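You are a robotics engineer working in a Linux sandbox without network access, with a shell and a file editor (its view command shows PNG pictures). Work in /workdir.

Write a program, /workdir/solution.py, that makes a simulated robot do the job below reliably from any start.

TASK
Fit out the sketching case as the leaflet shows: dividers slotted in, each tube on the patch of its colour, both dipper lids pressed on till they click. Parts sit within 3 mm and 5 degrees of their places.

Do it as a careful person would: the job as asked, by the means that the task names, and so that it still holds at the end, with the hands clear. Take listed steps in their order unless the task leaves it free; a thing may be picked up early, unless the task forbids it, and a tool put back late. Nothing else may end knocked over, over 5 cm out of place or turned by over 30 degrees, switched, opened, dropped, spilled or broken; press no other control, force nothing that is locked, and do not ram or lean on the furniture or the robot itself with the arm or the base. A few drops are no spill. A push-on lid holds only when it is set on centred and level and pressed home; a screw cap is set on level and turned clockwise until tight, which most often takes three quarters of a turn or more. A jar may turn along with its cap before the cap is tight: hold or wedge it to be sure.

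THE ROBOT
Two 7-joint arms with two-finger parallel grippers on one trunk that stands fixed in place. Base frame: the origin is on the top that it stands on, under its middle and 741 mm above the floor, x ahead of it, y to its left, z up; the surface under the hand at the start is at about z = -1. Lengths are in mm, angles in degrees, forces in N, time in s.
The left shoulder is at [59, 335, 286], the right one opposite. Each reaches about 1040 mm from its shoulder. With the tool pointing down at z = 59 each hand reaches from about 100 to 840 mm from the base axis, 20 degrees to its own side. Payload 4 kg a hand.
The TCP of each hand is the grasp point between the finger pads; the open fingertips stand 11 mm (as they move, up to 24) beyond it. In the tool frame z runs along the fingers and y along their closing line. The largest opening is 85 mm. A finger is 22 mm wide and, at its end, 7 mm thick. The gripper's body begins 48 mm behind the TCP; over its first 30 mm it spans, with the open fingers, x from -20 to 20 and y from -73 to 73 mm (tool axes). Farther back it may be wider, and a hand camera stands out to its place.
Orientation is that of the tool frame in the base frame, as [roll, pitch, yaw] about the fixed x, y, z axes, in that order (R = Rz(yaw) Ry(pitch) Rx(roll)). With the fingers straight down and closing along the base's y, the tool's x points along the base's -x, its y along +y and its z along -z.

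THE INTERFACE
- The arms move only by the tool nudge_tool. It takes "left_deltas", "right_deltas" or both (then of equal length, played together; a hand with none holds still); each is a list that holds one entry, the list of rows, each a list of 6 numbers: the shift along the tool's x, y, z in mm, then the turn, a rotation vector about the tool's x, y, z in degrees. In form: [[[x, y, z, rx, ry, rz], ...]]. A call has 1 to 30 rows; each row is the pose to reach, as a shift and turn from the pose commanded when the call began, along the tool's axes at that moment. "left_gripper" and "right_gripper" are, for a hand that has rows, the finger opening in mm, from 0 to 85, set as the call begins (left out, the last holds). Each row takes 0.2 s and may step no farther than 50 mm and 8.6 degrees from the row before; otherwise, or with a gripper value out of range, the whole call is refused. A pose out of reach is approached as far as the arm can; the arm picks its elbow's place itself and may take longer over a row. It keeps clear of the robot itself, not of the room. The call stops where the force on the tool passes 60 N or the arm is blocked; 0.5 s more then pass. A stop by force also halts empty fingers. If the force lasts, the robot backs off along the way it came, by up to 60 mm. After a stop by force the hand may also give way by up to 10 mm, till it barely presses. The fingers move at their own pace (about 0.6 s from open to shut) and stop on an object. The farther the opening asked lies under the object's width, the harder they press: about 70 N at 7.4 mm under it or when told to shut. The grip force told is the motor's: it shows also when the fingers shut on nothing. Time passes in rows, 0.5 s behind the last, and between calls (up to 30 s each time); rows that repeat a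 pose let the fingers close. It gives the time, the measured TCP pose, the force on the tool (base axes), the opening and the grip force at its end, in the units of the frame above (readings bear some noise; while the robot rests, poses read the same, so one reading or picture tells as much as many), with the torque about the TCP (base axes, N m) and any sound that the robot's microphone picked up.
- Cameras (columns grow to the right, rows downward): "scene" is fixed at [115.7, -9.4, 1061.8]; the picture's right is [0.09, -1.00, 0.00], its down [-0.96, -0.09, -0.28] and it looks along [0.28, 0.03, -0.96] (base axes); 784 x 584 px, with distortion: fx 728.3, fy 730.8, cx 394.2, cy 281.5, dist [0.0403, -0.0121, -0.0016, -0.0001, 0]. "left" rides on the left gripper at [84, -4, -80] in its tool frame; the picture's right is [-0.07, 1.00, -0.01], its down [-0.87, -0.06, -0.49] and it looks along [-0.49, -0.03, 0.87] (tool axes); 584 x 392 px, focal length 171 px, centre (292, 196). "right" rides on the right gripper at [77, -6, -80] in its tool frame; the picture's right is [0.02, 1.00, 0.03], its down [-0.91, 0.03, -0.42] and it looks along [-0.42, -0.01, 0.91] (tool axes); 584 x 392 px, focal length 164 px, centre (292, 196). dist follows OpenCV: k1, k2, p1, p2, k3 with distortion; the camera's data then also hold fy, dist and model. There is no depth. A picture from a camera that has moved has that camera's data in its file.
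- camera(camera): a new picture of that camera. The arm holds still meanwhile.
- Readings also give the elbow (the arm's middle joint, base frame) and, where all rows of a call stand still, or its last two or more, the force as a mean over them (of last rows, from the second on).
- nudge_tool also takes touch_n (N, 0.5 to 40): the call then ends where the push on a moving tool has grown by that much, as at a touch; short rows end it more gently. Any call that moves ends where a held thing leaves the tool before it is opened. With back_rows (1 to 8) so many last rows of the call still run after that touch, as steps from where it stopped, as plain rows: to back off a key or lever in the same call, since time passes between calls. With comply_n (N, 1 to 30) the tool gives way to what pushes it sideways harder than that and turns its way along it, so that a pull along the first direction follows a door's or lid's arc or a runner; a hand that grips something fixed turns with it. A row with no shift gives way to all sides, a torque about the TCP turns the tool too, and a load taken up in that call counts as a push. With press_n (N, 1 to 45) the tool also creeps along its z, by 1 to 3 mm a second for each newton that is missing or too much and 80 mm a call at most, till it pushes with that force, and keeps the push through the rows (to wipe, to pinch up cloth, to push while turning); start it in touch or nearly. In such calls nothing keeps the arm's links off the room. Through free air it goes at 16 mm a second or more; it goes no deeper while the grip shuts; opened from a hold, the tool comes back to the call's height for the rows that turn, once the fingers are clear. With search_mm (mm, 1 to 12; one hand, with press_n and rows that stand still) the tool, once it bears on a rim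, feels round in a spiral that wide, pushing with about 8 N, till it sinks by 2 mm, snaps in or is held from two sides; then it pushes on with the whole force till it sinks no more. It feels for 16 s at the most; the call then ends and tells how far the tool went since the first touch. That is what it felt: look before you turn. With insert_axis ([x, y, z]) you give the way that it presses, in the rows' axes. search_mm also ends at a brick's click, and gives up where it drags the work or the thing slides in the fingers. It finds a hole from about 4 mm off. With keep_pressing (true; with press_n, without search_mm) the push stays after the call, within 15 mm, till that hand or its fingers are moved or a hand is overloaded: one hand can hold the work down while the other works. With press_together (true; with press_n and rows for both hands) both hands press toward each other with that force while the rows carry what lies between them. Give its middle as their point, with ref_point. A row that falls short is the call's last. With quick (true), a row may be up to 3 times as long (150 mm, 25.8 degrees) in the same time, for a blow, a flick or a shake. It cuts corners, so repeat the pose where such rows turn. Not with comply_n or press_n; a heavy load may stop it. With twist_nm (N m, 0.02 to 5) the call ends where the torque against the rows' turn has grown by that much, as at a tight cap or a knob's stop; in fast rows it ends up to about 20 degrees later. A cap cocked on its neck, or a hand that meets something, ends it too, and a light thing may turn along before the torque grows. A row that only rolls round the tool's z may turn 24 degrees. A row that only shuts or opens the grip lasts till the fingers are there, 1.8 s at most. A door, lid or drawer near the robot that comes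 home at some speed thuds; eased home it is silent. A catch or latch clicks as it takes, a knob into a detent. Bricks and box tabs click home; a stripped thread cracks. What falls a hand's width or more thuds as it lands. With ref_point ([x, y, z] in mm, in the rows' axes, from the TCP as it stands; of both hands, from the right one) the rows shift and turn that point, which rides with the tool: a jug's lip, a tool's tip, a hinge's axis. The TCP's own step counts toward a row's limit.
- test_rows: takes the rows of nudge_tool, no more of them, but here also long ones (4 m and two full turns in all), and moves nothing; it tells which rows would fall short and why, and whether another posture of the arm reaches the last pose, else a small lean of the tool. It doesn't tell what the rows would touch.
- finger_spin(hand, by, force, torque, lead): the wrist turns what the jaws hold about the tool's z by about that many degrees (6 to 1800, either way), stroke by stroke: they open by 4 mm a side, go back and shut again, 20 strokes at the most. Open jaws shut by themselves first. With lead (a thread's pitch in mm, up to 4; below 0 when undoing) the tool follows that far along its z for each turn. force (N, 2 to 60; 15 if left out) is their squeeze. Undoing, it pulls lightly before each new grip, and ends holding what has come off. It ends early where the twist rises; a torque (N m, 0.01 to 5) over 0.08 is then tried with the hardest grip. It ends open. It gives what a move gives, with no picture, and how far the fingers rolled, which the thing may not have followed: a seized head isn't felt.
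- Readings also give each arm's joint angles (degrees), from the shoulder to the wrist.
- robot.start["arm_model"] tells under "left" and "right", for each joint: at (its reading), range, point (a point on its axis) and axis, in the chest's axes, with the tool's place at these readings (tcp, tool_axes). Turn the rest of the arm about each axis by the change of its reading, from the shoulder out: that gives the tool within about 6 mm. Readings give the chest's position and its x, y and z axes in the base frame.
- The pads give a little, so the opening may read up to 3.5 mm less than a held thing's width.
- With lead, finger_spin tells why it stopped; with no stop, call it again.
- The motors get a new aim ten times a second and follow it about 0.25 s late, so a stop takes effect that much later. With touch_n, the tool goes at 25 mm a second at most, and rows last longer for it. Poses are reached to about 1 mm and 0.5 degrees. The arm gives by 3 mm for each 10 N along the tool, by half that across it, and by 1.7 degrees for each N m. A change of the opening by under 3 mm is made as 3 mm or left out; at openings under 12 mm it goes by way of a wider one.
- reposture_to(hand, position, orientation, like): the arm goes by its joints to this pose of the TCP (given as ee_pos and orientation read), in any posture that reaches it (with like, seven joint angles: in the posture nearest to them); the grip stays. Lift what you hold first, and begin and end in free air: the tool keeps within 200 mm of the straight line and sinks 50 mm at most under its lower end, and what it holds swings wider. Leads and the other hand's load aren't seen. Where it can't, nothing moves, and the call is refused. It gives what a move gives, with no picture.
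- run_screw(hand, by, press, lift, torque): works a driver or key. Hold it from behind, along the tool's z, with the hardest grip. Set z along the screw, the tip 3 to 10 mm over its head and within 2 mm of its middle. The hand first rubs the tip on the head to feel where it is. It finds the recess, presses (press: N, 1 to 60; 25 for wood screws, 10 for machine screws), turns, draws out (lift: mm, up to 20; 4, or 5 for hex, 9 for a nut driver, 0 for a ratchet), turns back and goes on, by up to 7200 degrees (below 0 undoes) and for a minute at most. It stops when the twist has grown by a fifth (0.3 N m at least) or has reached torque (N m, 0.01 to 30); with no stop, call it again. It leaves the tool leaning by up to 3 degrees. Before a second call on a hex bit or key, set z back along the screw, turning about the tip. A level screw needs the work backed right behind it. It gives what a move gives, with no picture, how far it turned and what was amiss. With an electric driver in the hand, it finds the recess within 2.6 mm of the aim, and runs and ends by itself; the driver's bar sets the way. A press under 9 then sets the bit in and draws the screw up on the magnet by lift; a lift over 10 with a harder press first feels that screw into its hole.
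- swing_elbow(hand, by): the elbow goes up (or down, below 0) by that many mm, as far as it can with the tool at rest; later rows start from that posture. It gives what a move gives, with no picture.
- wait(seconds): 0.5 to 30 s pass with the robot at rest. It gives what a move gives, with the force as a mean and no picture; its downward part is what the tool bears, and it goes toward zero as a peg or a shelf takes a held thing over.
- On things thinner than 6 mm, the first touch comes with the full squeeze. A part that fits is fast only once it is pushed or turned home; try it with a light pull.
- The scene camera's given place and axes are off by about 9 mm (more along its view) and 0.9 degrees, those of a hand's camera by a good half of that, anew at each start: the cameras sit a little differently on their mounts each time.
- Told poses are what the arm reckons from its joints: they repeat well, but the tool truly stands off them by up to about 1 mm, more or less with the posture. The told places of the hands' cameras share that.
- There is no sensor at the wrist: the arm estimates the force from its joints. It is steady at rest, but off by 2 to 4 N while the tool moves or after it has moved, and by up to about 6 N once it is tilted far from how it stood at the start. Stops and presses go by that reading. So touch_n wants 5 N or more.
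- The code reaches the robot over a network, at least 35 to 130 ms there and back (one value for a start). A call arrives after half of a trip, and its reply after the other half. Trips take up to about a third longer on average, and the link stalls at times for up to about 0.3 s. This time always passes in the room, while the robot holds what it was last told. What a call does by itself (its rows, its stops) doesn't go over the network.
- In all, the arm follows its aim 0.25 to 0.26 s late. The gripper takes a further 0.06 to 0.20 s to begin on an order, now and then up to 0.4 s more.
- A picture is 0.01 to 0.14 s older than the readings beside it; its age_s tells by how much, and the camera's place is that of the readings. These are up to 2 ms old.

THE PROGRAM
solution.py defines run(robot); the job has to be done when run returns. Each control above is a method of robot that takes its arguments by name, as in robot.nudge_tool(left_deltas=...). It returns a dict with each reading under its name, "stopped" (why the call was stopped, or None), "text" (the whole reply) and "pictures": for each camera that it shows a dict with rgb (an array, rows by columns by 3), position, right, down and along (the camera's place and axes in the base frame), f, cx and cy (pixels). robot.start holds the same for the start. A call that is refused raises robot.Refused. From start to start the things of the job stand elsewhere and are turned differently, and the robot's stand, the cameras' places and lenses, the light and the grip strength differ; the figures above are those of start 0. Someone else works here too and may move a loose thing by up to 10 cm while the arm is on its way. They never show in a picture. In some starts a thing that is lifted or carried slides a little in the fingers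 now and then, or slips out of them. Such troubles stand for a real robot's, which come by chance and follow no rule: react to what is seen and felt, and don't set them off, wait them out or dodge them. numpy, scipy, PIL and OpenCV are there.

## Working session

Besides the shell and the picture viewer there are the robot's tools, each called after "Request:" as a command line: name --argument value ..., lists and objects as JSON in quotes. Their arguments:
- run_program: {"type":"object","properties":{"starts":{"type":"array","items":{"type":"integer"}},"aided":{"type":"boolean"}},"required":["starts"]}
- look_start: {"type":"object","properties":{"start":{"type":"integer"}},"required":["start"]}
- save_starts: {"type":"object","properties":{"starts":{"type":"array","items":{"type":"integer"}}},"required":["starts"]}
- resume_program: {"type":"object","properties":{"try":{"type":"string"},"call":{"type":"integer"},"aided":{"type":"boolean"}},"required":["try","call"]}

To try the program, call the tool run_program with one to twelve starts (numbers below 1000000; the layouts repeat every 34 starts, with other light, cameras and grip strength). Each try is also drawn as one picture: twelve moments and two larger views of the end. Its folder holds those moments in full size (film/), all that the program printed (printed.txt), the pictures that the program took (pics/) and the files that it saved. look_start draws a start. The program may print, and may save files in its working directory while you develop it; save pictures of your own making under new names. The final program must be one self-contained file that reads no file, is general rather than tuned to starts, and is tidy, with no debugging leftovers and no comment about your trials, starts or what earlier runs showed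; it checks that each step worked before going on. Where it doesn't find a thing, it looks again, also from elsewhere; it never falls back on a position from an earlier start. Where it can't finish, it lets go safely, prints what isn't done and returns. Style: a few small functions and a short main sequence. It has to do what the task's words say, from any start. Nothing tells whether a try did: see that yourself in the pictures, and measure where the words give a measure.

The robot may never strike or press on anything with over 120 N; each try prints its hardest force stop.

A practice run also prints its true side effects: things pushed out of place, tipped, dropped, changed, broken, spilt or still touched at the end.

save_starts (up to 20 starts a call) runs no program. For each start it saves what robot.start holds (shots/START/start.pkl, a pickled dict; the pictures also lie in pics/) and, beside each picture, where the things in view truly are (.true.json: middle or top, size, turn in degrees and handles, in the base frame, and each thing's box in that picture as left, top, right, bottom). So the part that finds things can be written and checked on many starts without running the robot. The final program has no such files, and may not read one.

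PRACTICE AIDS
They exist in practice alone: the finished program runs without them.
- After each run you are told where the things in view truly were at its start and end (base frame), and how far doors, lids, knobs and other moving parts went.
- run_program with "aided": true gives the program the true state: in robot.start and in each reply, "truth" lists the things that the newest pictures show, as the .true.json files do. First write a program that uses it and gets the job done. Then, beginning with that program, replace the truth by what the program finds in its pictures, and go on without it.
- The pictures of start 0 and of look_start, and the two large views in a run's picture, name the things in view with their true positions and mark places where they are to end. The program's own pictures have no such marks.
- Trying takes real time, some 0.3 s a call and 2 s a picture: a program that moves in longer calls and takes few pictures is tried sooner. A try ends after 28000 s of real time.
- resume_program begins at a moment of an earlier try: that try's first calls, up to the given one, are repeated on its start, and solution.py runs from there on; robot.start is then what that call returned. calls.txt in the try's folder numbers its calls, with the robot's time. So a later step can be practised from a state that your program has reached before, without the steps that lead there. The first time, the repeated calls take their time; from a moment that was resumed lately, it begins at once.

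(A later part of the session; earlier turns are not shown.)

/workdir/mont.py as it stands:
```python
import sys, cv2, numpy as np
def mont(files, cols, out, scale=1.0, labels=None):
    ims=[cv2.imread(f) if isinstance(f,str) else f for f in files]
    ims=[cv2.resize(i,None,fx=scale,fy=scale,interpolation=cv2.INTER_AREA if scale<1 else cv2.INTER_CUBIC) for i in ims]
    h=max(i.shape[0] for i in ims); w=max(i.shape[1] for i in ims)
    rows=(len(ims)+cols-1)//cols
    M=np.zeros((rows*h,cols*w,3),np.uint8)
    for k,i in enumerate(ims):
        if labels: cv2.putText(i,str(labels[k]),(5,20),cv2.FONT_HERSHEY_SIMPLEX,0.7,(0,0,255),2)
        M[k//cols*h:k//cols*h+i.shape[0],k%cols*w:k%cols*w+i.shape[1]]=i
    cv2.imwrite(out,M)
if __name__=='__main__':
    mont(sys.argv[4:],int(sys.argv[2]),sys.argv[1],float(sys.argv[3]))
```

View /workdir/runs/038_start410/film.png

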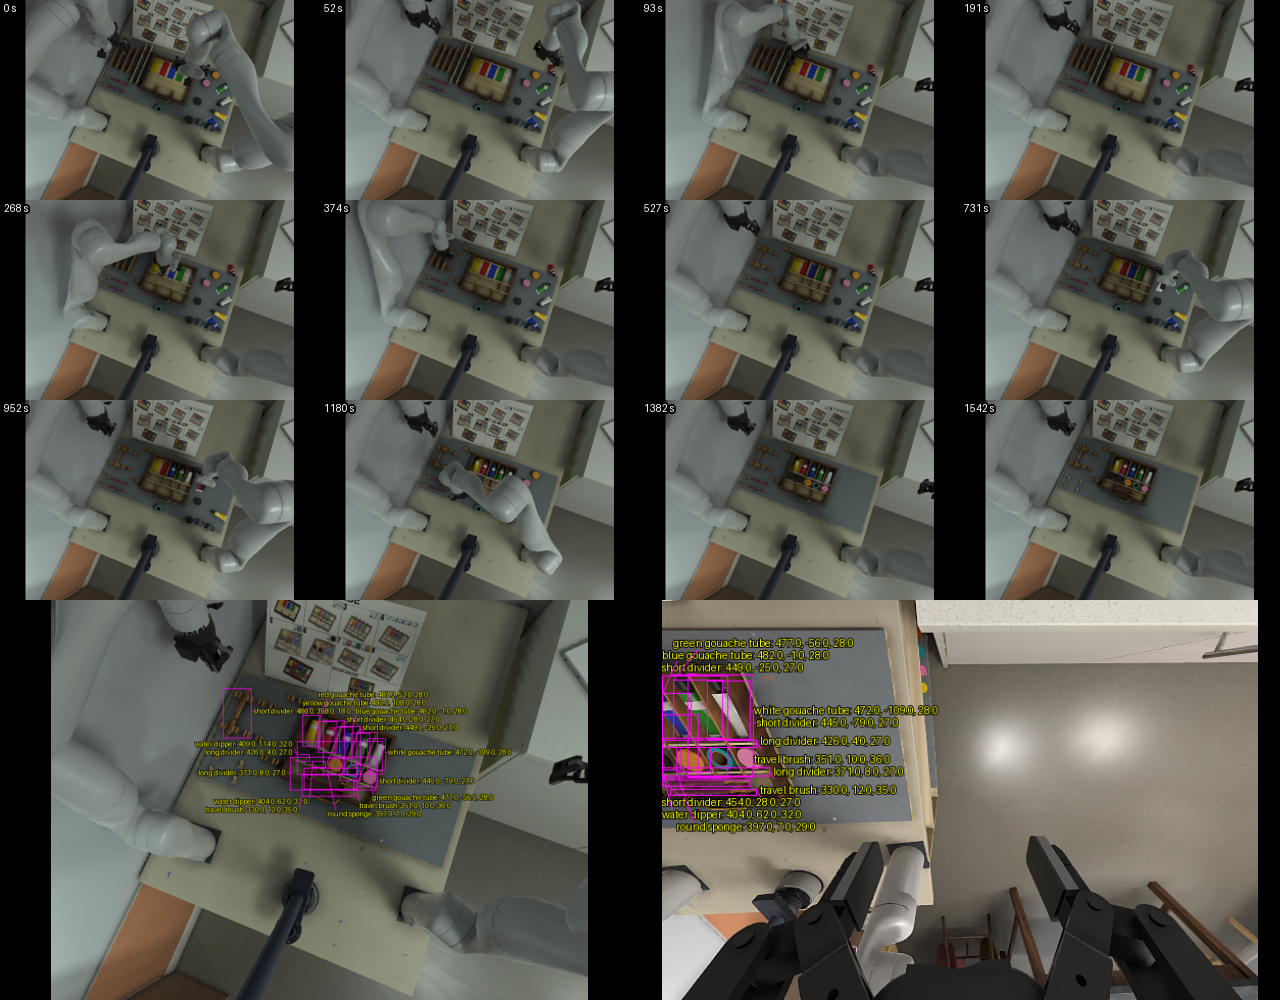

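```bash
cd /workdir && cat src/g_planning.py; sed -n 70,200p lib.py | grep -n "def " ; awk '$2>365 && $2<640' runs/038_start410/calls.txt | awk '{printf "%s:%s:%s ", $1,int($2),substr($4,1,3)}'
```

```text
# ---------------------------------------------------------------- choosing a grasp

HOVER, LET_GO = 55, 3  # height from which a part is looked at; least opening beyond its width to let it go
BACK_OFF = 70  # how far a hand draws back from the other one
REGRASP = 38  # the cost of setting a part aside to take it anew, where each mm that it has to drop costs 1
Plan = collections.namedtuple('Plan', 'cost grasp tool opening')


def tilt(tool):
    return np.degrees(np.arctan2(norm(tool[:2, 2]), -tool[2, 2]))


def effort(start, tool):
    """A cost for turning the tool to a pose, which favours an upright one."""
    return tilt(tool) / 4 + norm(difference(start, tool)[3:]) / 90


def finger_room(things, tool, *openings):
    points = moved(tool, np.vstack([finger_points(opening) for opening in openings]))
    return min([thing.distance(points).min() for thing in things], default=99)


def above(bench, tool, hold, height):
    """The tool's pose raised until the part that it holds is that high over the case's floor."""
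    return shift(z=bench.case.position[2] + height - moved(tool @ hold.pose, hold.shape.corners)[:, 2].min()) @ tool


def carrying_height(hold):
    """High enough to clear the case, even if the part has turned between the pads."""
    return 42 + .5 * hold.shape.half[0]


def hover_pose(bench, tool):
    hover = tool @ shift(z=-HOVER)
    return shift(z=max(0, bench.board[2, 3] + 75 - hover[2, 3])) @ hover


def headroom(bench, tool, opening):
    """How far above a pose the fingers have to stay, not to meet the case or what is in it."""
    points = moved(tool, finger_points(opening))
    points = points[points[:, 2] < points[:, 2].min() + 25]
    things = bench.ground, *bench.around(points.mean(0), 45)
    return 40 * (1 - min(thing.free_share(points + 40 * UP, points, .7).min() for thing in things))


def release_pose(bench, target, hold):
    """The lowest tool pose from which to let a part go onto its target.

    A tube stands on its tail, its other end raised as far as the fingers need it to be.
    """
    goal, opening = bench.case.pose @ target, hold.width + LET_GO
    tool = goal @ inverse(hold.pose)
    if hold.shape.family == 'tube':
        tail, things = moved(goal, [-hold.shape.half[0], 0, 0]), bench.around(tool[:3, 3], 60)
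        tools = (about(tail, -pitch * bench.case.pose[:3, 1]) @ tool for pitch in np.arange(0, 19, .5))
        tool = next((pose for pose in tools if finger_room(things, pose, opening) > 1), tool)
    return shift(z=headroom(bench, tool, opening)) @ tool


def drop(bench, target, tool, hold):
    """How far a part would fall to its target from a tool pose; infinite if that is too far for it."""
    height = moved(tool @ hold.pose - bench.case.pose @ target, hold.shape.corners)[:, 2].min()
    return height if height < (5 if hold.shape.family == 'tube' else 24) else np.inf


def way_in(bench, arm, seat, hold, start):
    """The cost and the best of the part's equal poses in a seat that the arm can reach with this hold, or None."""
    options = []
    for roll, symmetry in itertools.product({seat.kind.heel, -seat.kind.heel}, seat.kind.symmetries):
        target = seat.pose @ turn(x=roll) @ symmetry
        if tilt(target @ inverse(hold.pose)) < 32:
            tool = release_pose(bench, target, hold)
            options.append((drop(bench, target, tool, hold) + effort(start, tool), target, tool))
    for cost, target, tool in cheapest(options):
        if cost < REGRASP and arm.reaches(tool):
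            return cost, target
    return REGRASP, None


def alike(a, b):
    """Whether the fingertips of two tool poses close on about the same spots."""
    return abs(a[:, 1] @ b[:, 1]) > .9 and norm((a - b) @ [0, 0, 22, 1]) < 12


def plan_grasp(bench, arm, part, seat, bound=150):
    """The best way for an arm to take a part for its seat, or None if all cost more than the bound."""
    kind, things = part.shape, bench.around(part.position, 120, part)
    firm = [thing for thing in things if thing not in bench.loose]

    def crowding(tool, width, spare):
        room, floor, wall = (finger_room(near, tool, width, width + spare) for near in (things, [bench.ground], [arm.room]))
        if floor < -3 or room < -1 and finger_room(firm, tool, width, width + spare) < -1:
            return np.inf
        return (16 - spare) / 2 + 2 * max(0, 4 - room) ** 2 + 60 * ramp(floor, 1.5, -1) ** 2 + 4 * max(0, 5 - wall)
    options, best = [], None
    for symmetry, grasp in itertools.product(kind.symmetries, kind.grasps):
        tool = part.pose @ symmetry @ grasp.tool
        if tool[2, 2] < -.66:
            roll = abs(wrap(heading(tool[:, 0]) - heading(tool[:3, 3] - arm.shoulder)))
            failures = sum(alike(tool, failed) for failed in bench.failed_grasps)
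            options.append((grasp.cost + tilt(tool) / 8 + roll / 90 + 25 * failures, grasp, tool))
    for least, grasp, tool in cheapest(options):
        if least > bound - 3:
            break
        cost, spare = min((least + crowding(tool, grasp.hold.width, spare), spare) for spare in (16, 11, 6))
        opening = grasp.hold.width + grasp.spare + spare
        if cost < bound and all(arm.posture(pose, 3, opening) is not None for pose in (tool, hover_pose(bench, tool))):
            cost += way_in(bench, arm, seat, grasp.hold, tool)[0]
            if cost < bound:
                best, bound = Plan(cost, grasp, tool, opening), cost
    return best


def waypoints(bench, arm, seat):
    """Places by which a small part is carried, so as not to pass over cells that are still empty."""
    (x, y), start = seat.pose[:2, 3], moved(inverse(bench.case.pose), arm.pose[:3, 3])
    if seat.kind.half[0] > 60 or bench.over_case(arm.pose[:3, 3]):
        return []
    places = [(-165, -185), (-165, y)][int(start[0] < -130 or start[1] > 0):] if seat.base else [(x, -185)]
    return [moved(bench.case.pose, [*place, 0]) for place in places]


def spare_place(bench, arm):
    """A tool pose that sets the held part on a free place near the case, as nearly at rest as it can, or None."""
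    hold, things, spots = arm.held, bench.around(bench.board[:3, 3], 999), []
    footprint = box(np.linspace(-1, 1, 15) * hold.shape.half[0], np.linspace(-1, 1, 4) * (hold.shape.half[1] + 12), [0])
    places = np.r_[box(range(-120, 121, 20), range(-330, -170, 20), [BOARD]), box([-235], range(-150, 151, 50), [TABLE])]
    for place, yaw in itertools.product(bench.scale * places, range(0, 360, 45)):
        spot = bench.board @ shift(*place) @ turn(z=yaw) @ hold.shape.rest
        room = min(thing.distance(moved(spot, footprint)).min() for thing in things)
        if room > 5 and (place[0] > -200 or yaw % 180 == 90):
            shared = all(each.is_near(spot[:3, 3]) for each in bench.arms)
            spots.append((abs(place[0]) / 40 - min(room, 30) - 12 * shared, spot, place[2]))
    for most, (_, spot, level) in itertools.product((45, 30, 15, 0), cheapest(spots)[:30]):
        tool = min((spot @ symmetry @ inverse(hold.pose) for symmetry in hold.shape.symmetries),
                   key=lambda pose: effort(arm.pose, pose))
        tool = about(spot[:3, 3], unit(swing(tool[:3, 2], -UP)) * max(0, tilt(tool) - most)) @ tool
        tool = above(bench, tool, hold, level)
        rise = headroom(bench, tool, hold.width + LET_GO)
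        if rise < 12 and arm.reaches(shift(z=rise) @ tool):
            return shift(z=rise) @ tool
    return None


def hands_gap(relative, opening, other_opening):
    """The space between a hand and another one at that pose in its frame."""
    def one_way(pose, own, other):
        fingers = np.c_[finger_points(own), np.zeros(len(finger_points(own)))]
        return clearance(Thing(gripper(round(other)), pose), np.r_[WRIST, fingers])
    return min(one_way(relative, opening, other_opening), one_way(inverse(relative), other_opening, opening),
               gap(WRIST, np.c_[moved(relative, WRIST[:, :3]), WRIST[:, 3]]))


def takeovers(bench, giver, seat):
    """Grasps with which the other hand could take the held part and set it in, and its pose in the giver's frame."""
    hold, options = giver.held, []
    for symmetry, grasp in itertools.product(seat.kind.symmetries, seat.kind.usual_grasps):
        relative = hold.pose @ symmetry @ grasp.tool
        if relative[2, 2] < .3 and grasp.cost < 12 and not grasp.spare:
            room = min(hands_gap(relative, hold.width + extra, grasp.hold.width + 16 - extra) for extra in (0, 16))
            options += [(grasp.cost - min(room, 15), grasp, relative)] * int(room > 4)
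    for _, grasp, relative in cheapest(options)[:12]:
        if way_in(bench, giver.partner, seat, grasp.hold, giver.pose)[1] is not None:
            yield grasp, relative


def meeting_poses(bench, giver, relative):
    """Poses of the giver's tool in which the two hands lean toward each other, each from its own side."""
    options = []
    for lean, spin, skew in itertools.product(range(0, 91, 15), range(0, 360, 30), (0, 30, -30)):
        taking = turn(z=skew) @ turn(x=lean * giver.side) @ pointing_down(spin)
        giving = taking @ inverse(relative)
        giving[:3, 3] = 0
        options.append((max(lean, tilt(giving)) + 40 * giving[1, 2] * giver.side + abs(skew) / 6, giving))
    places = [(-40, -60), (-40, -220)][::-1 if giver.held.shape.round else 1]
    for place, height, (_, giving) in itertools.product(places, (100, 150), cheapest(options)[:24]):
        yield shift(*moved(bench.board, [*place, height])) @ giving


def plan_hand_over(bench, giver, seat):
    """The taker's grasp, its pose in the giver's frame, and the giver's pose."""
    taker, joints = giver.partner, giver.joints
    try:
        giver.joints = giver.posture(bench.parking(giver))
        for grasp, relative in list(takeovers(bench, giver, seat)):
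            for pose in meeting_poses(bench, giver, relative):
                giver.joints = giver.posture(pose)
                if giver.joints is not None and giver.posture(pose @ shift(z=-BACK_OFF), 25) is not None:
                    hovering = taker.posture(pose @ relative @ shift(z=-HOVER), 4, grasp.hold.width + 16)
                    if hovering is not None and taker.solve(pose @ relative, hovering) is not None:
                        return grasp, relative, pose
    finally:
        giver.joints = joints
    raise Trouble('the other hand cannot take it over')


6:def aimed(v,p,half,px=300):
10:def truths(s):
19:def named(name,T): return [t for t in T if all(w in t['name'] for w in name.split()) and (name!='dipper' or 'lid' not in t['name'])]
20:def log(*a): pass
23:    def __init__(s,n): s.start=pickle.load(open(f'/workdir/shots/{n}/start.pkl','rb'));s.start.setdefault('stopped',None);s.start.setdefault('text','')
24:def fake_moves(hist):
25:    def rep(self,pose,joints): hist.append((self.name[0],int(abs(joints-self.joints).max())));self.pose,self.joints=pose,joints;return True
26:    def mv(self,*poses,**k): self.pose=poses[-1];q=self.solve(self.pose,self.joints);self.joints=q if q is not None else self.joints
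28:def replay(r):
34:        def __missing__(s,n):
40:def moment(b,call):
44:def armed(b):
48:    def g(self,o): self.opening=o
209:365:nud 210:368:rep 211:368:cam 212:370:nud 213:370:cam 214:371:nud 215:373:nud 216:374:nud 217:376:nud 218:377:nud 219:377:cam 220:380:rep 221:380:cam 222:381:nud 223:382:cam 224:386:rep 225:390:rep 226:390:cam 227:392:rep 228:392:cam 229:396:rep 230:400:rep 231:401:nud 232:401:cam 233:404:nud 234:405:nud 235:406:nud 236:406:cam 237:408:rep 238:408:cam 239:410:rep 240:410:cam 241:413:rep 242:413:cam 243:413:cam 244:414:nud 245:417:rep 246:417:cam 247:419:nud 248:419:cam 249:420:nud 250:422:nud 251:423:nud 252:425:nud 253:426:nud 254:426:cam 255:428:nud 256:428:cam 257:434:rep 258:434:cam 259:439:rep 260:444:rep 261:444:cam 262:450:rep 263:453:rep 264:453:cam 265:454:nud 266:454:cam 267:456:nud 268:457:nud 269:459:nud 270:459:cam 271:460:rep 272:460:cam 273:462:rep 274:462:cam 275:465:rep 276:465:cam 277:465:cam 278:467:nud 279:470:rep 280:470:cam 281:471:rep 282:472:cam 283:473:nud 284:475:nud 285:476:nud 286:478:nud 287:479:nud 288:479:cam 289:480:nud 290:483:rep 291:483:cam 292:483:cam 293:496:nud 294:499:rep 295:499:cam 296:501:rep 297:501:cam 298:505:rep 299:506:nud 300:514:cam 301:514:cam 302:526:nud 303:530:rep 304:530:cam 305:531:rep 306:532:cam 307:535:rep 308:536:nud 309:545:cam 310:545:cam 311:557:nud 312:561:rep 313:561:cam 314:563:rep 315:563:cam 316:567:rep 317:567:nud 318:575:cam 319:575:cam 320:588:nud 321:592:rep 322:592:cam 323:594:rep 324:594:cam 325:598:rep 326:598:nud 327:607:cam 328:607:cam 329:619:nud 330:623:rep 331:623:cam 332:624:rep 333:624:cam 334:628:rep 335:629:nud 336:638:cam 337:638:cam 
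```

```bash
cd /workdir && cat src/f_bench.py; cat src/b_zdebug.py | cut -c1-260; ls runs/038_start410/pics | grep png | awk -F_ '$1>205 && $1<400' | tr '\n' ' ' | sed 's/.png//g;s/_left/L/g;s/_right/R/g'
```

```text
# ---------------------------------------------------------------- the bench

CLUTTER = Shape([(None, box([-900, 900], [-900, 900], [-100, 42]))])
OPEN_VIEWS = [(160, -60, 90), (190, -200, 90), (190, -330, 90), (60, -330, 90), (60, -200, 90), (-70, -200, 90),
              (-70, -330, 90), (-190, -310, 90), (-200, -180, 90), (-190, -50, 90)]  # x, y, the camera's side
RACK_VIEWS = [(-190, 50, 90), (160, 70, 90), (30, 210, 90), (70, 200, -90), (30, 310, -90), (-130, 280, -90), (-110, 170, -90)]
SEEN_WELL, SURE = .3, .55  # supports


def furniture(scale):
    """What the arms keep out of, round the middle of the board: the wall at its nearest, the leaflet, the cabinet."""
    return Shape([(None, box([-2000, 2000], [max(410, 385 * scale + 28.5), 900], [-900, 2000])),
                  (None, np.r_[box([195, 440], [-265, 265], [TABLE]), box([328, 410], [-265, 265], [262])]),
                  (None, box([120, 900], [-1200, -475], [-900, 170]))])


def spot_case(view):
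    """A score and a rough pose for the case, from its coloured patches in one picture."""
    patches, plans, found = Shape(PATCHES[:4]), Plans([view], shift(450, 0, 12), (400, 400)), []
    for yaw in (*range(-24, 25, 3), *range(156, 205, 3)):
        score = correlate(plans.at(0, PAINTS[:4])[2:], templates(patches, PAINTS[:4], turn(z=yaw))[2:])
        peak = np.unravel_index(score.argmax(), score.shape)
        found.append((score[peak], plans.frame @ shift(*plans.points[peak]) @ turn(z=yaw)))
    return max(found, key=lambda entry: entry[0])


def balance_colours(views, case, scale):
    """Set a camera's white balance by the white patch."""
    white = moved(case.pose, scale * box(np.linspace(15, 85, 8), [-95, -100, -105], [0]))
    seen = np.median([view.shows(white[None])[0] for view in views], (0, 1))
    views[0].lens.balance *= np.float32([185, 180, 170] / seen)


class Bench:
    """The arms, the case and the parts, as far as they are known."""

    def __init__(self, robot):
        self.arms = left, right = Arm(robot, 'left'), Arm(robot, 'right')
        left.partner, right.partner = right, left
        score, pose = max((spot_case(arm.view_from(robot.start)) for arm in self.arms), key=lambda entry: entry[0])
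        log('spot', score, pose[:3, 3], heading(pose[:, 0]))  #D
        self.scale, self.case = 1., Thing(None, pose)
        self.set_board(pose)
        self.rack_arm, self.open_arm = (left, right) if pose[0, 0] > 0 else (right, left)
        self.seats, self.loose, self.failed_grasps, self.overviews = [], [], [], []
        self.lost = collections.defaultdict(list)

    def set_board(self, pose):
        self.board = shift(*pose[:3, 3]) @ turn(z=heading(pose[:, 0]))
        self.ground, self.stands = (Thing(Shape(solids, self.scale), self.board) for solids in (GROUND, stands()))
        for arm in self.arms:
            arm.room, arm.clutter = Thing(furniture(self.scale), self.board), Thing(CLUTTER, self.board)

    def rise(self, arm):
        """Lift a hand straight up, clear of all that lies on the table."""
        lift = self.board[2, 3] + 85 - arm.pose[2, 3]
        if lift > 3:
            arm.move(shift(z=lift / 4) @ arm.pose, shift(z=lift) @ arm.pose, speed=100)

    def parking(self, arm):
        """A pose up and aside, out of the other arm's way, from which the hand's camera overlooks the table."""
        place = moved(self.board, [0, 315 if arm is self.rack_arm else -500, 340])
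        return shift(*place) @ pointing_down(heading(self.board[0, 0] * self.board[:, 0]))

    def park(self, arm):
        if norm(difference(arm.pose, self.parking(arm))) > 10:
            arm.travel(self.parking(arm))

    def park_both(self):
        lower, upper = sorted(self.arms, key=lambda arm: arm.pose[2, 3])
        with contextlib.suppress(Trouble):  # the other arm may have to make way first
            self.park(lower)
        self.park(upper)
        self.park(lower)

    def calibrate(self, arm):
        """Look at the empty case from all sides, to learn its place and size and how the camera sits."""
        target = moved(self.case.pose, [35, 15, 0])
        azimuth, views = heading(target - arm.shoulder), []
        for distance, side, lean in ((260, 130, 10), (170, 90, 25), (170, 20, -10), (200, -60, 25), (170, -100, 0),
                                     (190, -150, 20)):
            views += arm.look(target, distance, azimuth - arm.side * side, lean)
        case, scale = calibrate(PATCHES[:4], self.scale, self.case.pose, views, (20, 14, 10, 6, 4),
                                [30, 30, 15, .01, .01, 5, 4, 4, 6, .5, .5, .5, .002])
        case, scale = calibrate(PATCHES[:4], scale, case.pose, views, (4, 3, 2),
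                                [30, 30, 15, .1, .1, 5, 8, 8, 12, 1, 1, 1, .1])
        balance_colours(views, case, scale)
        self.case, self.scale = calibrate(empty_case(), scale, case.pose, views, (3, 2, 2, 1.5, 1.5),
                                          [30, 30, 15, .1, .1, 5, 8, 8, 12, 1, 1, 1, .1])
        log('cal', arm.name, len(views), self.case.position, rotvec(self.case.pose), '%.4f' % self.scale, difference(np.eye(4), arm.lens.mount), arm.lens.balance)  #D
        return views

    def overview(self):
        """Keep pictures of the whole table from both parked hands, to tell later where a part has gone."""
        self.park_both()
        self.overviews.append([arm.picture() for arm in self.arms])

    def take_stock(self):
        """Learn where the case and all the parts are."""
        views = []
        for arm in (self.open_arm, self.rack_arm):
            self.park_both()
            views += self.calibrate(arm)
            self.set_board(self.case.pose)
            views += self.survey(arm)
        self.seats, plans = leaflet(self.scale), Plans(views, self.board, (320, 450))
        for kind in sorted(dict.fromkeys(seat.kind for seat in self.seats), key=lambda k: k.name in ('white tube', 'dipper')):
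            self.search(kind, plans)

    def survey(self, arm, turned=0):
        self.park_both()
        return [view for x, y, azimuth in (RACK_VIEWS if arm is self.rack_arm else OPEN_VIEWS)
                for view in arm.look(moved(self.board, [x, y, 0]), 195, heading(self.board[:, 0]) + azimuth + turned)]

    def placed(self):
        return [Thing(seat.kind, self.case.pose @ seat.found) for seat in self.seats if seat.found is not None]

    def around(self, point, reach=100, but=None):
        """The known things near a point."""
        return [thing for thing in (self.case, self.stands, *self.loose, *self.placed())
                if thing is not but and thing.distance(point[None])[0] < reach]

    def over_case(self, point):
        return (abs(moved(inverse(self.case.pose), point)[:2]) < self.case.shape.corners.max(0)[:2]).all()

    def ground_under(self, point):
        return Thing(self.ground.shape, shift(z=-BOARD * self.scale) @ self.board) if self.over_case(point) else self.ground

    def arms_for(self, point):
        """The arms, the one on the point's side first."""
        return (self.rack_arm, self.open_arm)[::1 if moved(inverse(self.board), point)[1] > 40 else -1]

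    def missing(self, kind):
        return (sum(seat.kind is kind and seat.found is None for seat in self.seats)
                - sum(part.shape is kind for part in self.loose))

    def last_lost(self, kind):
        """The last firm sight of the latest part of a kind to have gone missing, or None."""
        return next(reversed(self.lost[kind][:self.missing(kind)]), None)

    def note(self, part, fallen=False):
        """Count on where a loose part has just been seen."""
        part.fallen, part.last_seen = fallen, max(0, len(self.overviews) - 1)
        part.before = self.last_lost(part.shape) if fallen else None
        self.loose.append(part)

    def lose(self, part, sight=None):
        """Count no more on where a loose part lay."""
        self.lost[part.shape][max(0, self.missing(part.shape)):] = [sight or part]
        self.loose.remove(part)

    def doubt(self, part):
        """Have a part looked for anew; if it seemed to have fallen there, as before."""
        self.lose(part, part.before)

    def search(self, kind, plans, needed=SEEN_WELL):
        """Add the missing parts of a kind that lie about in the plans to the known ones."""
        def vacant(pose):
            point = pose[:3, 3]
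            if kind.family in ('divider', 'brush') and self.stands.distance(point[None]) > 100:
                return False  # they stand upright only there; elsewhere the board's edge may look like one
            return not (self.over_case(point) or self.around(point, 6) or self.open_arm.room.distance(point[None]) < -5)
        poses, found = itertools.islice(sightings(kind, plans, stances(kind, self.scale)), 40), []
        for pose in itertools.islice(filter(vacant, poses), 2 * self.missing(kind) + 1):
            views = nearest_views(plans.views, pose[:3, 3])
            if len(views) > 1:
                found.append(identify(kind, pose, views, self.around(pose[:3, 3]), self.ground))
        for part in sorted(found, key=lambda thing: -thing.support):
            if part.support > needed and self.missing(kind) and vacant(part.pose):
                self.note(part)
            log('found' if part in self.loose else '  not', told(part, self.board))  #D

    def examine(self, kind, pose):
        """Look at a place from all round, for a part that may lie there anyhow."""
        point, views = pose[:3, 3], []
        for arm in self.arms_for(point):
            if len(views) < 3:
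                self.park(arm.partner)
                arm.grip(85)
                views += [view for spot in box([-55, 55], [-60, 60], [0])[[0, 1, 3, 2]]
                          for view in arm.look(point + spot, 180, heading(point - arm.shoulder) - 60 * arm.side)]
        if not views:
            return Thing(kind, pose)
        others = self.around(point, 100 + kind.half[0])
        part = best_of(identify(kind, start @ turn(y=flip), views, others, self.ground_under(point))
                       for start in tumbled(kind, pose, views, others) for flip in (0, 180))
        log('examined', moved(inverse(self.board), point), [v.number for v in views], told(part, self.board), true_miss(part))  #D
        return part

    def track_down(self, old):
        """The best sight of a lost part, at its old place or where the table changed while it left that."""
        kind, overviews, part = old.shape, self.overviews[old.last_seen:], Thing(old.shape, None)
        steps = [Changes(*pair, self.board, (380, 450)) for pair in zip(overviews, overviews[1:])]
        step = max(steps, key=lambda step: step.amount(old))
        log('changes', np.array([step.amount(old) for step in steps]).round())  #D
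        poses = itertools.islice(sightings(kind, step, fallen_stances(kind)), 8 if kind.round else 5)
        poses = sorted(poses, key=lambda pose: norm((pose - old.pose)[:2, 3]) < 10)
        for pose in [old.pose, *poses] if old.set_aside or step.amount(old) < 40 else [*poses, old.pose]:
            seen = self.examine(kind, pose)
            log('amount', step.amount(seen))  #D
            if seen.support > SURE:
                return seen
            if norm(seen.position - old.position) < 20 or step.amount(seen) > 50:
                part = best_of([part, seen])
        return part

    def look_for(self, kind, thoroughly):
        """Find a missing part: where the table has changed, then all over it from new sides."""
        old = self.last_lost(kind)
        part = self.track_down(old) if old else Thing(kind, None)
        if part.support < (SURE if thoroughly else .43):
            turned = 50 * len(self.overviews) % 150 - 50
            views = [view for arm in self.arms for view in self.survey(arm, turned)]
            self.search(kind, Plans(views, self.board, (350, 450)), max(part.support * (not thoroughly), SEEN_WELL))
        if part.support > SEEN_WELL and self.missing(kind):
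            self.note(part, fallen=True)

    def follow_case(self, views, others=()):
        """See where the case stands now."""
        def case_near(pose, reaches):
            return fit(self.case.shape, pose, views, [5, 5, 1, .05, .05, 2], reaches, [*self.placed(), *others])
        case = case_near(self.case.pose, (6, 4, 2, 1.5))
        log('case', difference(self.case.pose, case.pose), 'support', case.support)  #D
        if case.support < .4:
            spotted = nudged(self.case.pose, difference(self.case.pose, spot_case(views[0])[1]) * [1, 1, 0, 0, 0, 1])
            starts = [pose @ shift(*step) for pose in (self.case.pose, spotted) for step in box([-12, 0, 12], [-12, 0, 12], [0])]
            elsewhere = best_of(case_near(start, (12, 8, 5, 3, 2, 1.5)) for start in starts)
            log('case elsewhere', difference(self.case.pose, elsewhere.pose), 'support', elsewhere.support)  #D
            case = elsewhere if elsewhere.support > 1.3 * case.support else case
        if case.support < .2:
            raise Trouble('the case is not where it was')
        self.case = case


import pickle, time, re  #D
np.set_printoptions(suppress=True, precision=2, linewidth=250)  #D
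LOG, SEEN, STATE = [], [], {}  #D
def log(*a):  #D
    if not LOG: LOG.append(open('log.txt', 'w'))  #D
    print(*[re.sub(r' +', ' ', str(np.round(x, 2) if isinstance(x, (float, np.floating)) else x)) for x in a], file=LOG[0], flush=True)  #D
def trace(arm, reply):  #D
    STATE['reply'] = reply  #D
    if reply['t'] > 0: STATE['calls'] = STATE.get('calls', 0) + 1  #D
    known = ('left', 'right', 'chest', 'text', 'pictures', 'stopped', 'truth', 'arm_model', 'stops so', 'hardest')  #D
    extra = {k: v for k, v in reply.items() if k != 't' and not k.startswith(known)}  #D
    at = arm.pose if arm.room is None else inverse(arm.room.pose) @ arm.pose  #D
    log('   .', STATE.get('calls'), arm.name[0], 't', reply['t'], at[:3, 3], 'az', heading(at[:, 0]), swing(-UP, at[:3, 2])[:2], 'F', arm.force, 'M', arm.torque, 'w', arm.opening, arm.squeeze, 'J', arm.joints.round().astype(int), (arm.stopped or '').split('as 
def record(arm, view, reply):  #D
    STATE['truth'] = reply.get('truth', [])  #D
    STATE['calls'] = view.number = STATE.get('calls', 0) + 1  #D
    if not arm: SEEN.append(dict(n=view.number, hand='scene', held=None, truth=[]))  #D
    else: SEEN.append(dict(n=view.number, hand=arm.name, tool=arm.pose, w=arm.opening, truth=STATE['truth'], held=arm.held and (arm.held.shape.name, arm.held.pose)))  #D
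    log('   . %d' % view.number, 'picture' if arm else 'scene')  #D
    save()  #D
def told(part, frame):  #D
    p = inverse(frame) @ part.pose  #D
    s = '%s %s yaw %.1f tilt %s support %.2f' % (part.shape.name, p[:3, 3].round(1), heading(p[:, 0]), swing(UP, p[:3, 2])[:2].round(1), part.support)  #D
    return s  #D
def dump(bench, name):  #D
    log('====', name, 'call', STATE['calls'], 'cpu', time.process_time(), 'MB', __import__('resource').getrusage(0).ru_maxrss // 1024)  #D
    STATE['bench'] = bench  #D
    STATE.setdefault('moments', {})[STATE['calls']] = dict(case=bench.case.pose, loose=[(p.shape.name, p.pose) for p in bench.loose], found=[s.found for s in bench.seats], lost={k.name: p[-1].pose for k, p in bench.lost.items() if p})  #D
    save()  #D
def save():  #D
    bench = STATE.get('bench')  #D
    if bench: start = bench.arms[0].robot.start  #D
    if bench: pickle.dump(dict(seen=SEEN, moments=STATE['moments'], model=start['arm_model'], chest=start['chest position'], scale=bench.scale, board=bench.board, case=bench.case.pose, lens={a.name: (a.lens.mount, a.lens.balance) for a in bench.arms}), open('s
def true_one(kind, pose):  #D
    near = [t for t in STATE['truth'] if all(w in t['name'] for w in kind.name.split()) and 'centre' in t]  #D
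    return min(near, key=lambda t: norm(t['centre'] - pose[:3, 3]), default=None)  #D
def true_hold(arm, pose):  #D
    t = true_one(arm.held.shape, pose)  #D
    if t: log('truehold', arm.held.shape.name, (t['centre'] - pose[:3, 3]) @ arm.pose[:3, :3], 'tilt', t.get('tilt'), norm(swing(pose[:3, 2], UP)))  #D
def true_seat(bench, seat):  #D
    pose = bench.case.pose @ seat.pose; t = true_one(seat.kind, pose)  #D
    if t: log('trueseat', seat.kind.name, (t['centre'] - pose[:3, 3]) @ pose[:3, :3], 'yaw', (t.get('yaw', 0) - heading(pose[:, 0]) + 45) % 90 - 45, 'tilt', t.get('tilt'))  #D
def true_miss(part):  #D
    t = true_one(part.shape, part.pose)  #D
    return t and 'true %s tilt %s' % ((t['centre'] - part.position).round(), t.get('tilt'))  #D
def sabotage(bench, arm, stops): pass  #D
206L 217L 219L 221L 232L 234L 236L 238L 239R 242L 244L 251L 253L 255L 258R 260R 265L 269L 271L 273L 275L 276R 280L 282L 288L 290L 292R 296R 299L 301L 305L 307L 309L 312L 313R 316L 318L 324L 327L 328R 332L 334L 337L 338R 342L 344L 347L 348R 352L 354L 357L 358R 362L 364L 367L 368R 372L 374L 377L 378R 381L 383L 387L 388R 391L 393L 397L 398R 
```

```bash
cd /workdir && python3 - <<'E'
import cv2
from mont import mont
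ns=[288,290,296,305,307,309,316,318,324]
mont([cv2.imread(f'runs/038_start410/pics/{n:03d}_left.png')[20:330,110:480].copy() for n in ns],3,'v/a.png',1.3,ns)
E
sed -n 70,130p lib.py | cut -c1-330; cat runs/038_start410/pics/316_left.json | head -c 900
```

```text
        for j,(N,AB,Ar) in zip(jobs,back):
            st=N@(Ar-AB@dd);j['pose']=nudged(j['pose'],st)
            if cal: L=j['views'][0].lens;L.mount=nudged(L.mount,st[6:]);j['scale']*=1+st[12]
    print(' '.join('%s=%.2f(%.2f)'%(k,v,s) for (k,v),s in zip(dims.items(),np.std(per,0))))
    return dims
def aimed(v,p,half,px=300):
    """the view re-aimed at a point, upright"""
    d=unit(p-v.pose[:3,3]);r=unit(np.cross(d,UP));T=shift(*p);T[:3,:3]=np.transpose([r,np.cross(d,r),d])
    return plane(v,T,(-half,half),(-half,half),2*half/px,0,1.15)
def truths(s):
    import json
    out=[]
    for s2 in (s%34,s%34+34):
        for f in glob.glob(f'/workdir/shots/{s2}/pics/*.true.json'):
            d=json.load(open(f));d=d if isinstance(d,list) else d['things']
            for t in d:
                if not any(t['name']==u['name'] and norm(np.subtract(t['centre'],u['centre']))<15 for u in out) and 'centre' in t: out.append(t)
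    return out
def named(name,T): return [t for t in T if all(w in t['name'] for w in name.split()) and (name!='dipper' or 'lid' not in t['name'])]
def log(*a): pass
class Fake:
    class Refused(Exception): pass
    def __init__(s,n): s.start=pickle.load(open(f'/workdir/shots/{n}/start.pkl','rb'));s.start.setdefault('stopped',None);s.start.setdefault('text','')
def fake_moves(hist):
    def rep(self,pose,joints): hist.append((self.name[0],int(abs(joints-self.joints).max())));self.pose,self.joints=pose,joints;return True
    def mv(self,*poses,**k): self.pose=poses[-1];q=self.solve(self.pose,self.joints);self.joints=q if q is not None else self.joints
    Arm.reposture=rep;Arm.move=mv;Arm.picture=lambda self: self.joints
def replay(r):
    """views of a run by call number, and a bench for it"""
    import json
    d=glob.glob(f'/workdir/runs/{r}')[0];S=pickle.load(open(d+'/state.pkl','rb'));L={};V={}
    for h,(m,w) in S['lens'].items(): L[h]=Lens();L[h].mount,L[h].balance=m,w
    class Lazy(dict):
        def __missing__(s,n):
            i,e=next((i,e) for i,e in enumerate(S['seen']) if e['n']==n);f=sorted(glob.glob(d+'/pics/*.png'),key=lambda f:int(f.split('/')[-1].split('_')[0]))[3+i][:-4];p=json.load(open(f+'.json'));p['rgb']=cv2.imread(f+'.png')[:,:,::-1]
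            v=s[n]=View(p,L[e['hand']],*([Thing(gripper(round(e['w'])),e['tool'])] if 'w' in e else []));v.number=n;v.hand=e['hand'];return v
    b=Bench.__new__(Bench);b.scale=sc=S['scale'];b.board=S['board'];b.case=Thing(Shape(empty_case(),sc),S['case']);b.ground=Thing(Shape(GROUND,sc),b.board);b.stands=Thing(Shape(stands(),sc),b.board);b.seats=leaflet(sc);b.loose=[]
    b.K={x.kind.name:x.kind for x in b.seats};b.V=Lazy();b.N=[e['n'] for e in S['seen']];b.S=S
    return b
def moment(b,call):
    M=b.S['moments'][max(c for c in b.S['moments'] if c<=call)];b.case.pose=M['case'];b.loose=[Thing(b.K[n],p) for n,p in M['loose']];b.lost=collections.defaultdict(list,{b.K[n]:[Thing(b.K[n],p)] for n,p in M.get('lost',{}).items()})
    for s,f in zip(b.seats,M['found']): s.found=f
    return b
def armed(b):
    """fake arms for a replayed bench"""
    b.hist=[];fake_moves(b.hist);f=Fake(0);f.start['arm_model']=b.S['model'];f.start['chest position']=b.S['chest'];b.arms=l,r=Arm(f,'left'),Arm(f,'right');l.partner,r.partner=r,l
    b.set_board(b.board);b.rack_arm,b.open_arm=(l,r) if b.board[0,0]>0 else (r,l);b.failed_grasps=[];b.overviews=[]
    def g(self,o): self.opening=o
    Arm.grip=g
    return b
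{"position": [517.3, 310.4, 186.3], "right": [-0.0242, -0.9996, -0.0071], "down": [-0.8709, 0.0176, 0.4913], "along": [-0.491, 0.0181, -0.871], "f": 170.9, "cx": 292.0, "cy": 196.0, "age_s": 0.048}[ WARN:0@0.035] global loadsave.cpp:275 findDecoder imread_('runs/038_start410/pics/296_left.png'): can't open/read file: check file path/integrity
Traceback (most recent call last):
  File "<stdin>", line 4, in <module>
TypeError: 'NoneType' object is not subscriptable
```

```bash
cd /workdir && python3 - <<'E'
import cv2
from mont import mont
ns=[288,290,299,305,307,309,316,318,324]
mont([cv2.imread(f'runs/038_start410/pics/{n:03d}_left.png')[20:330,110:480].copy() for n in ns],3,'v/a.png',1.3,ns)
print('ok')
E
```

```text
ok
```

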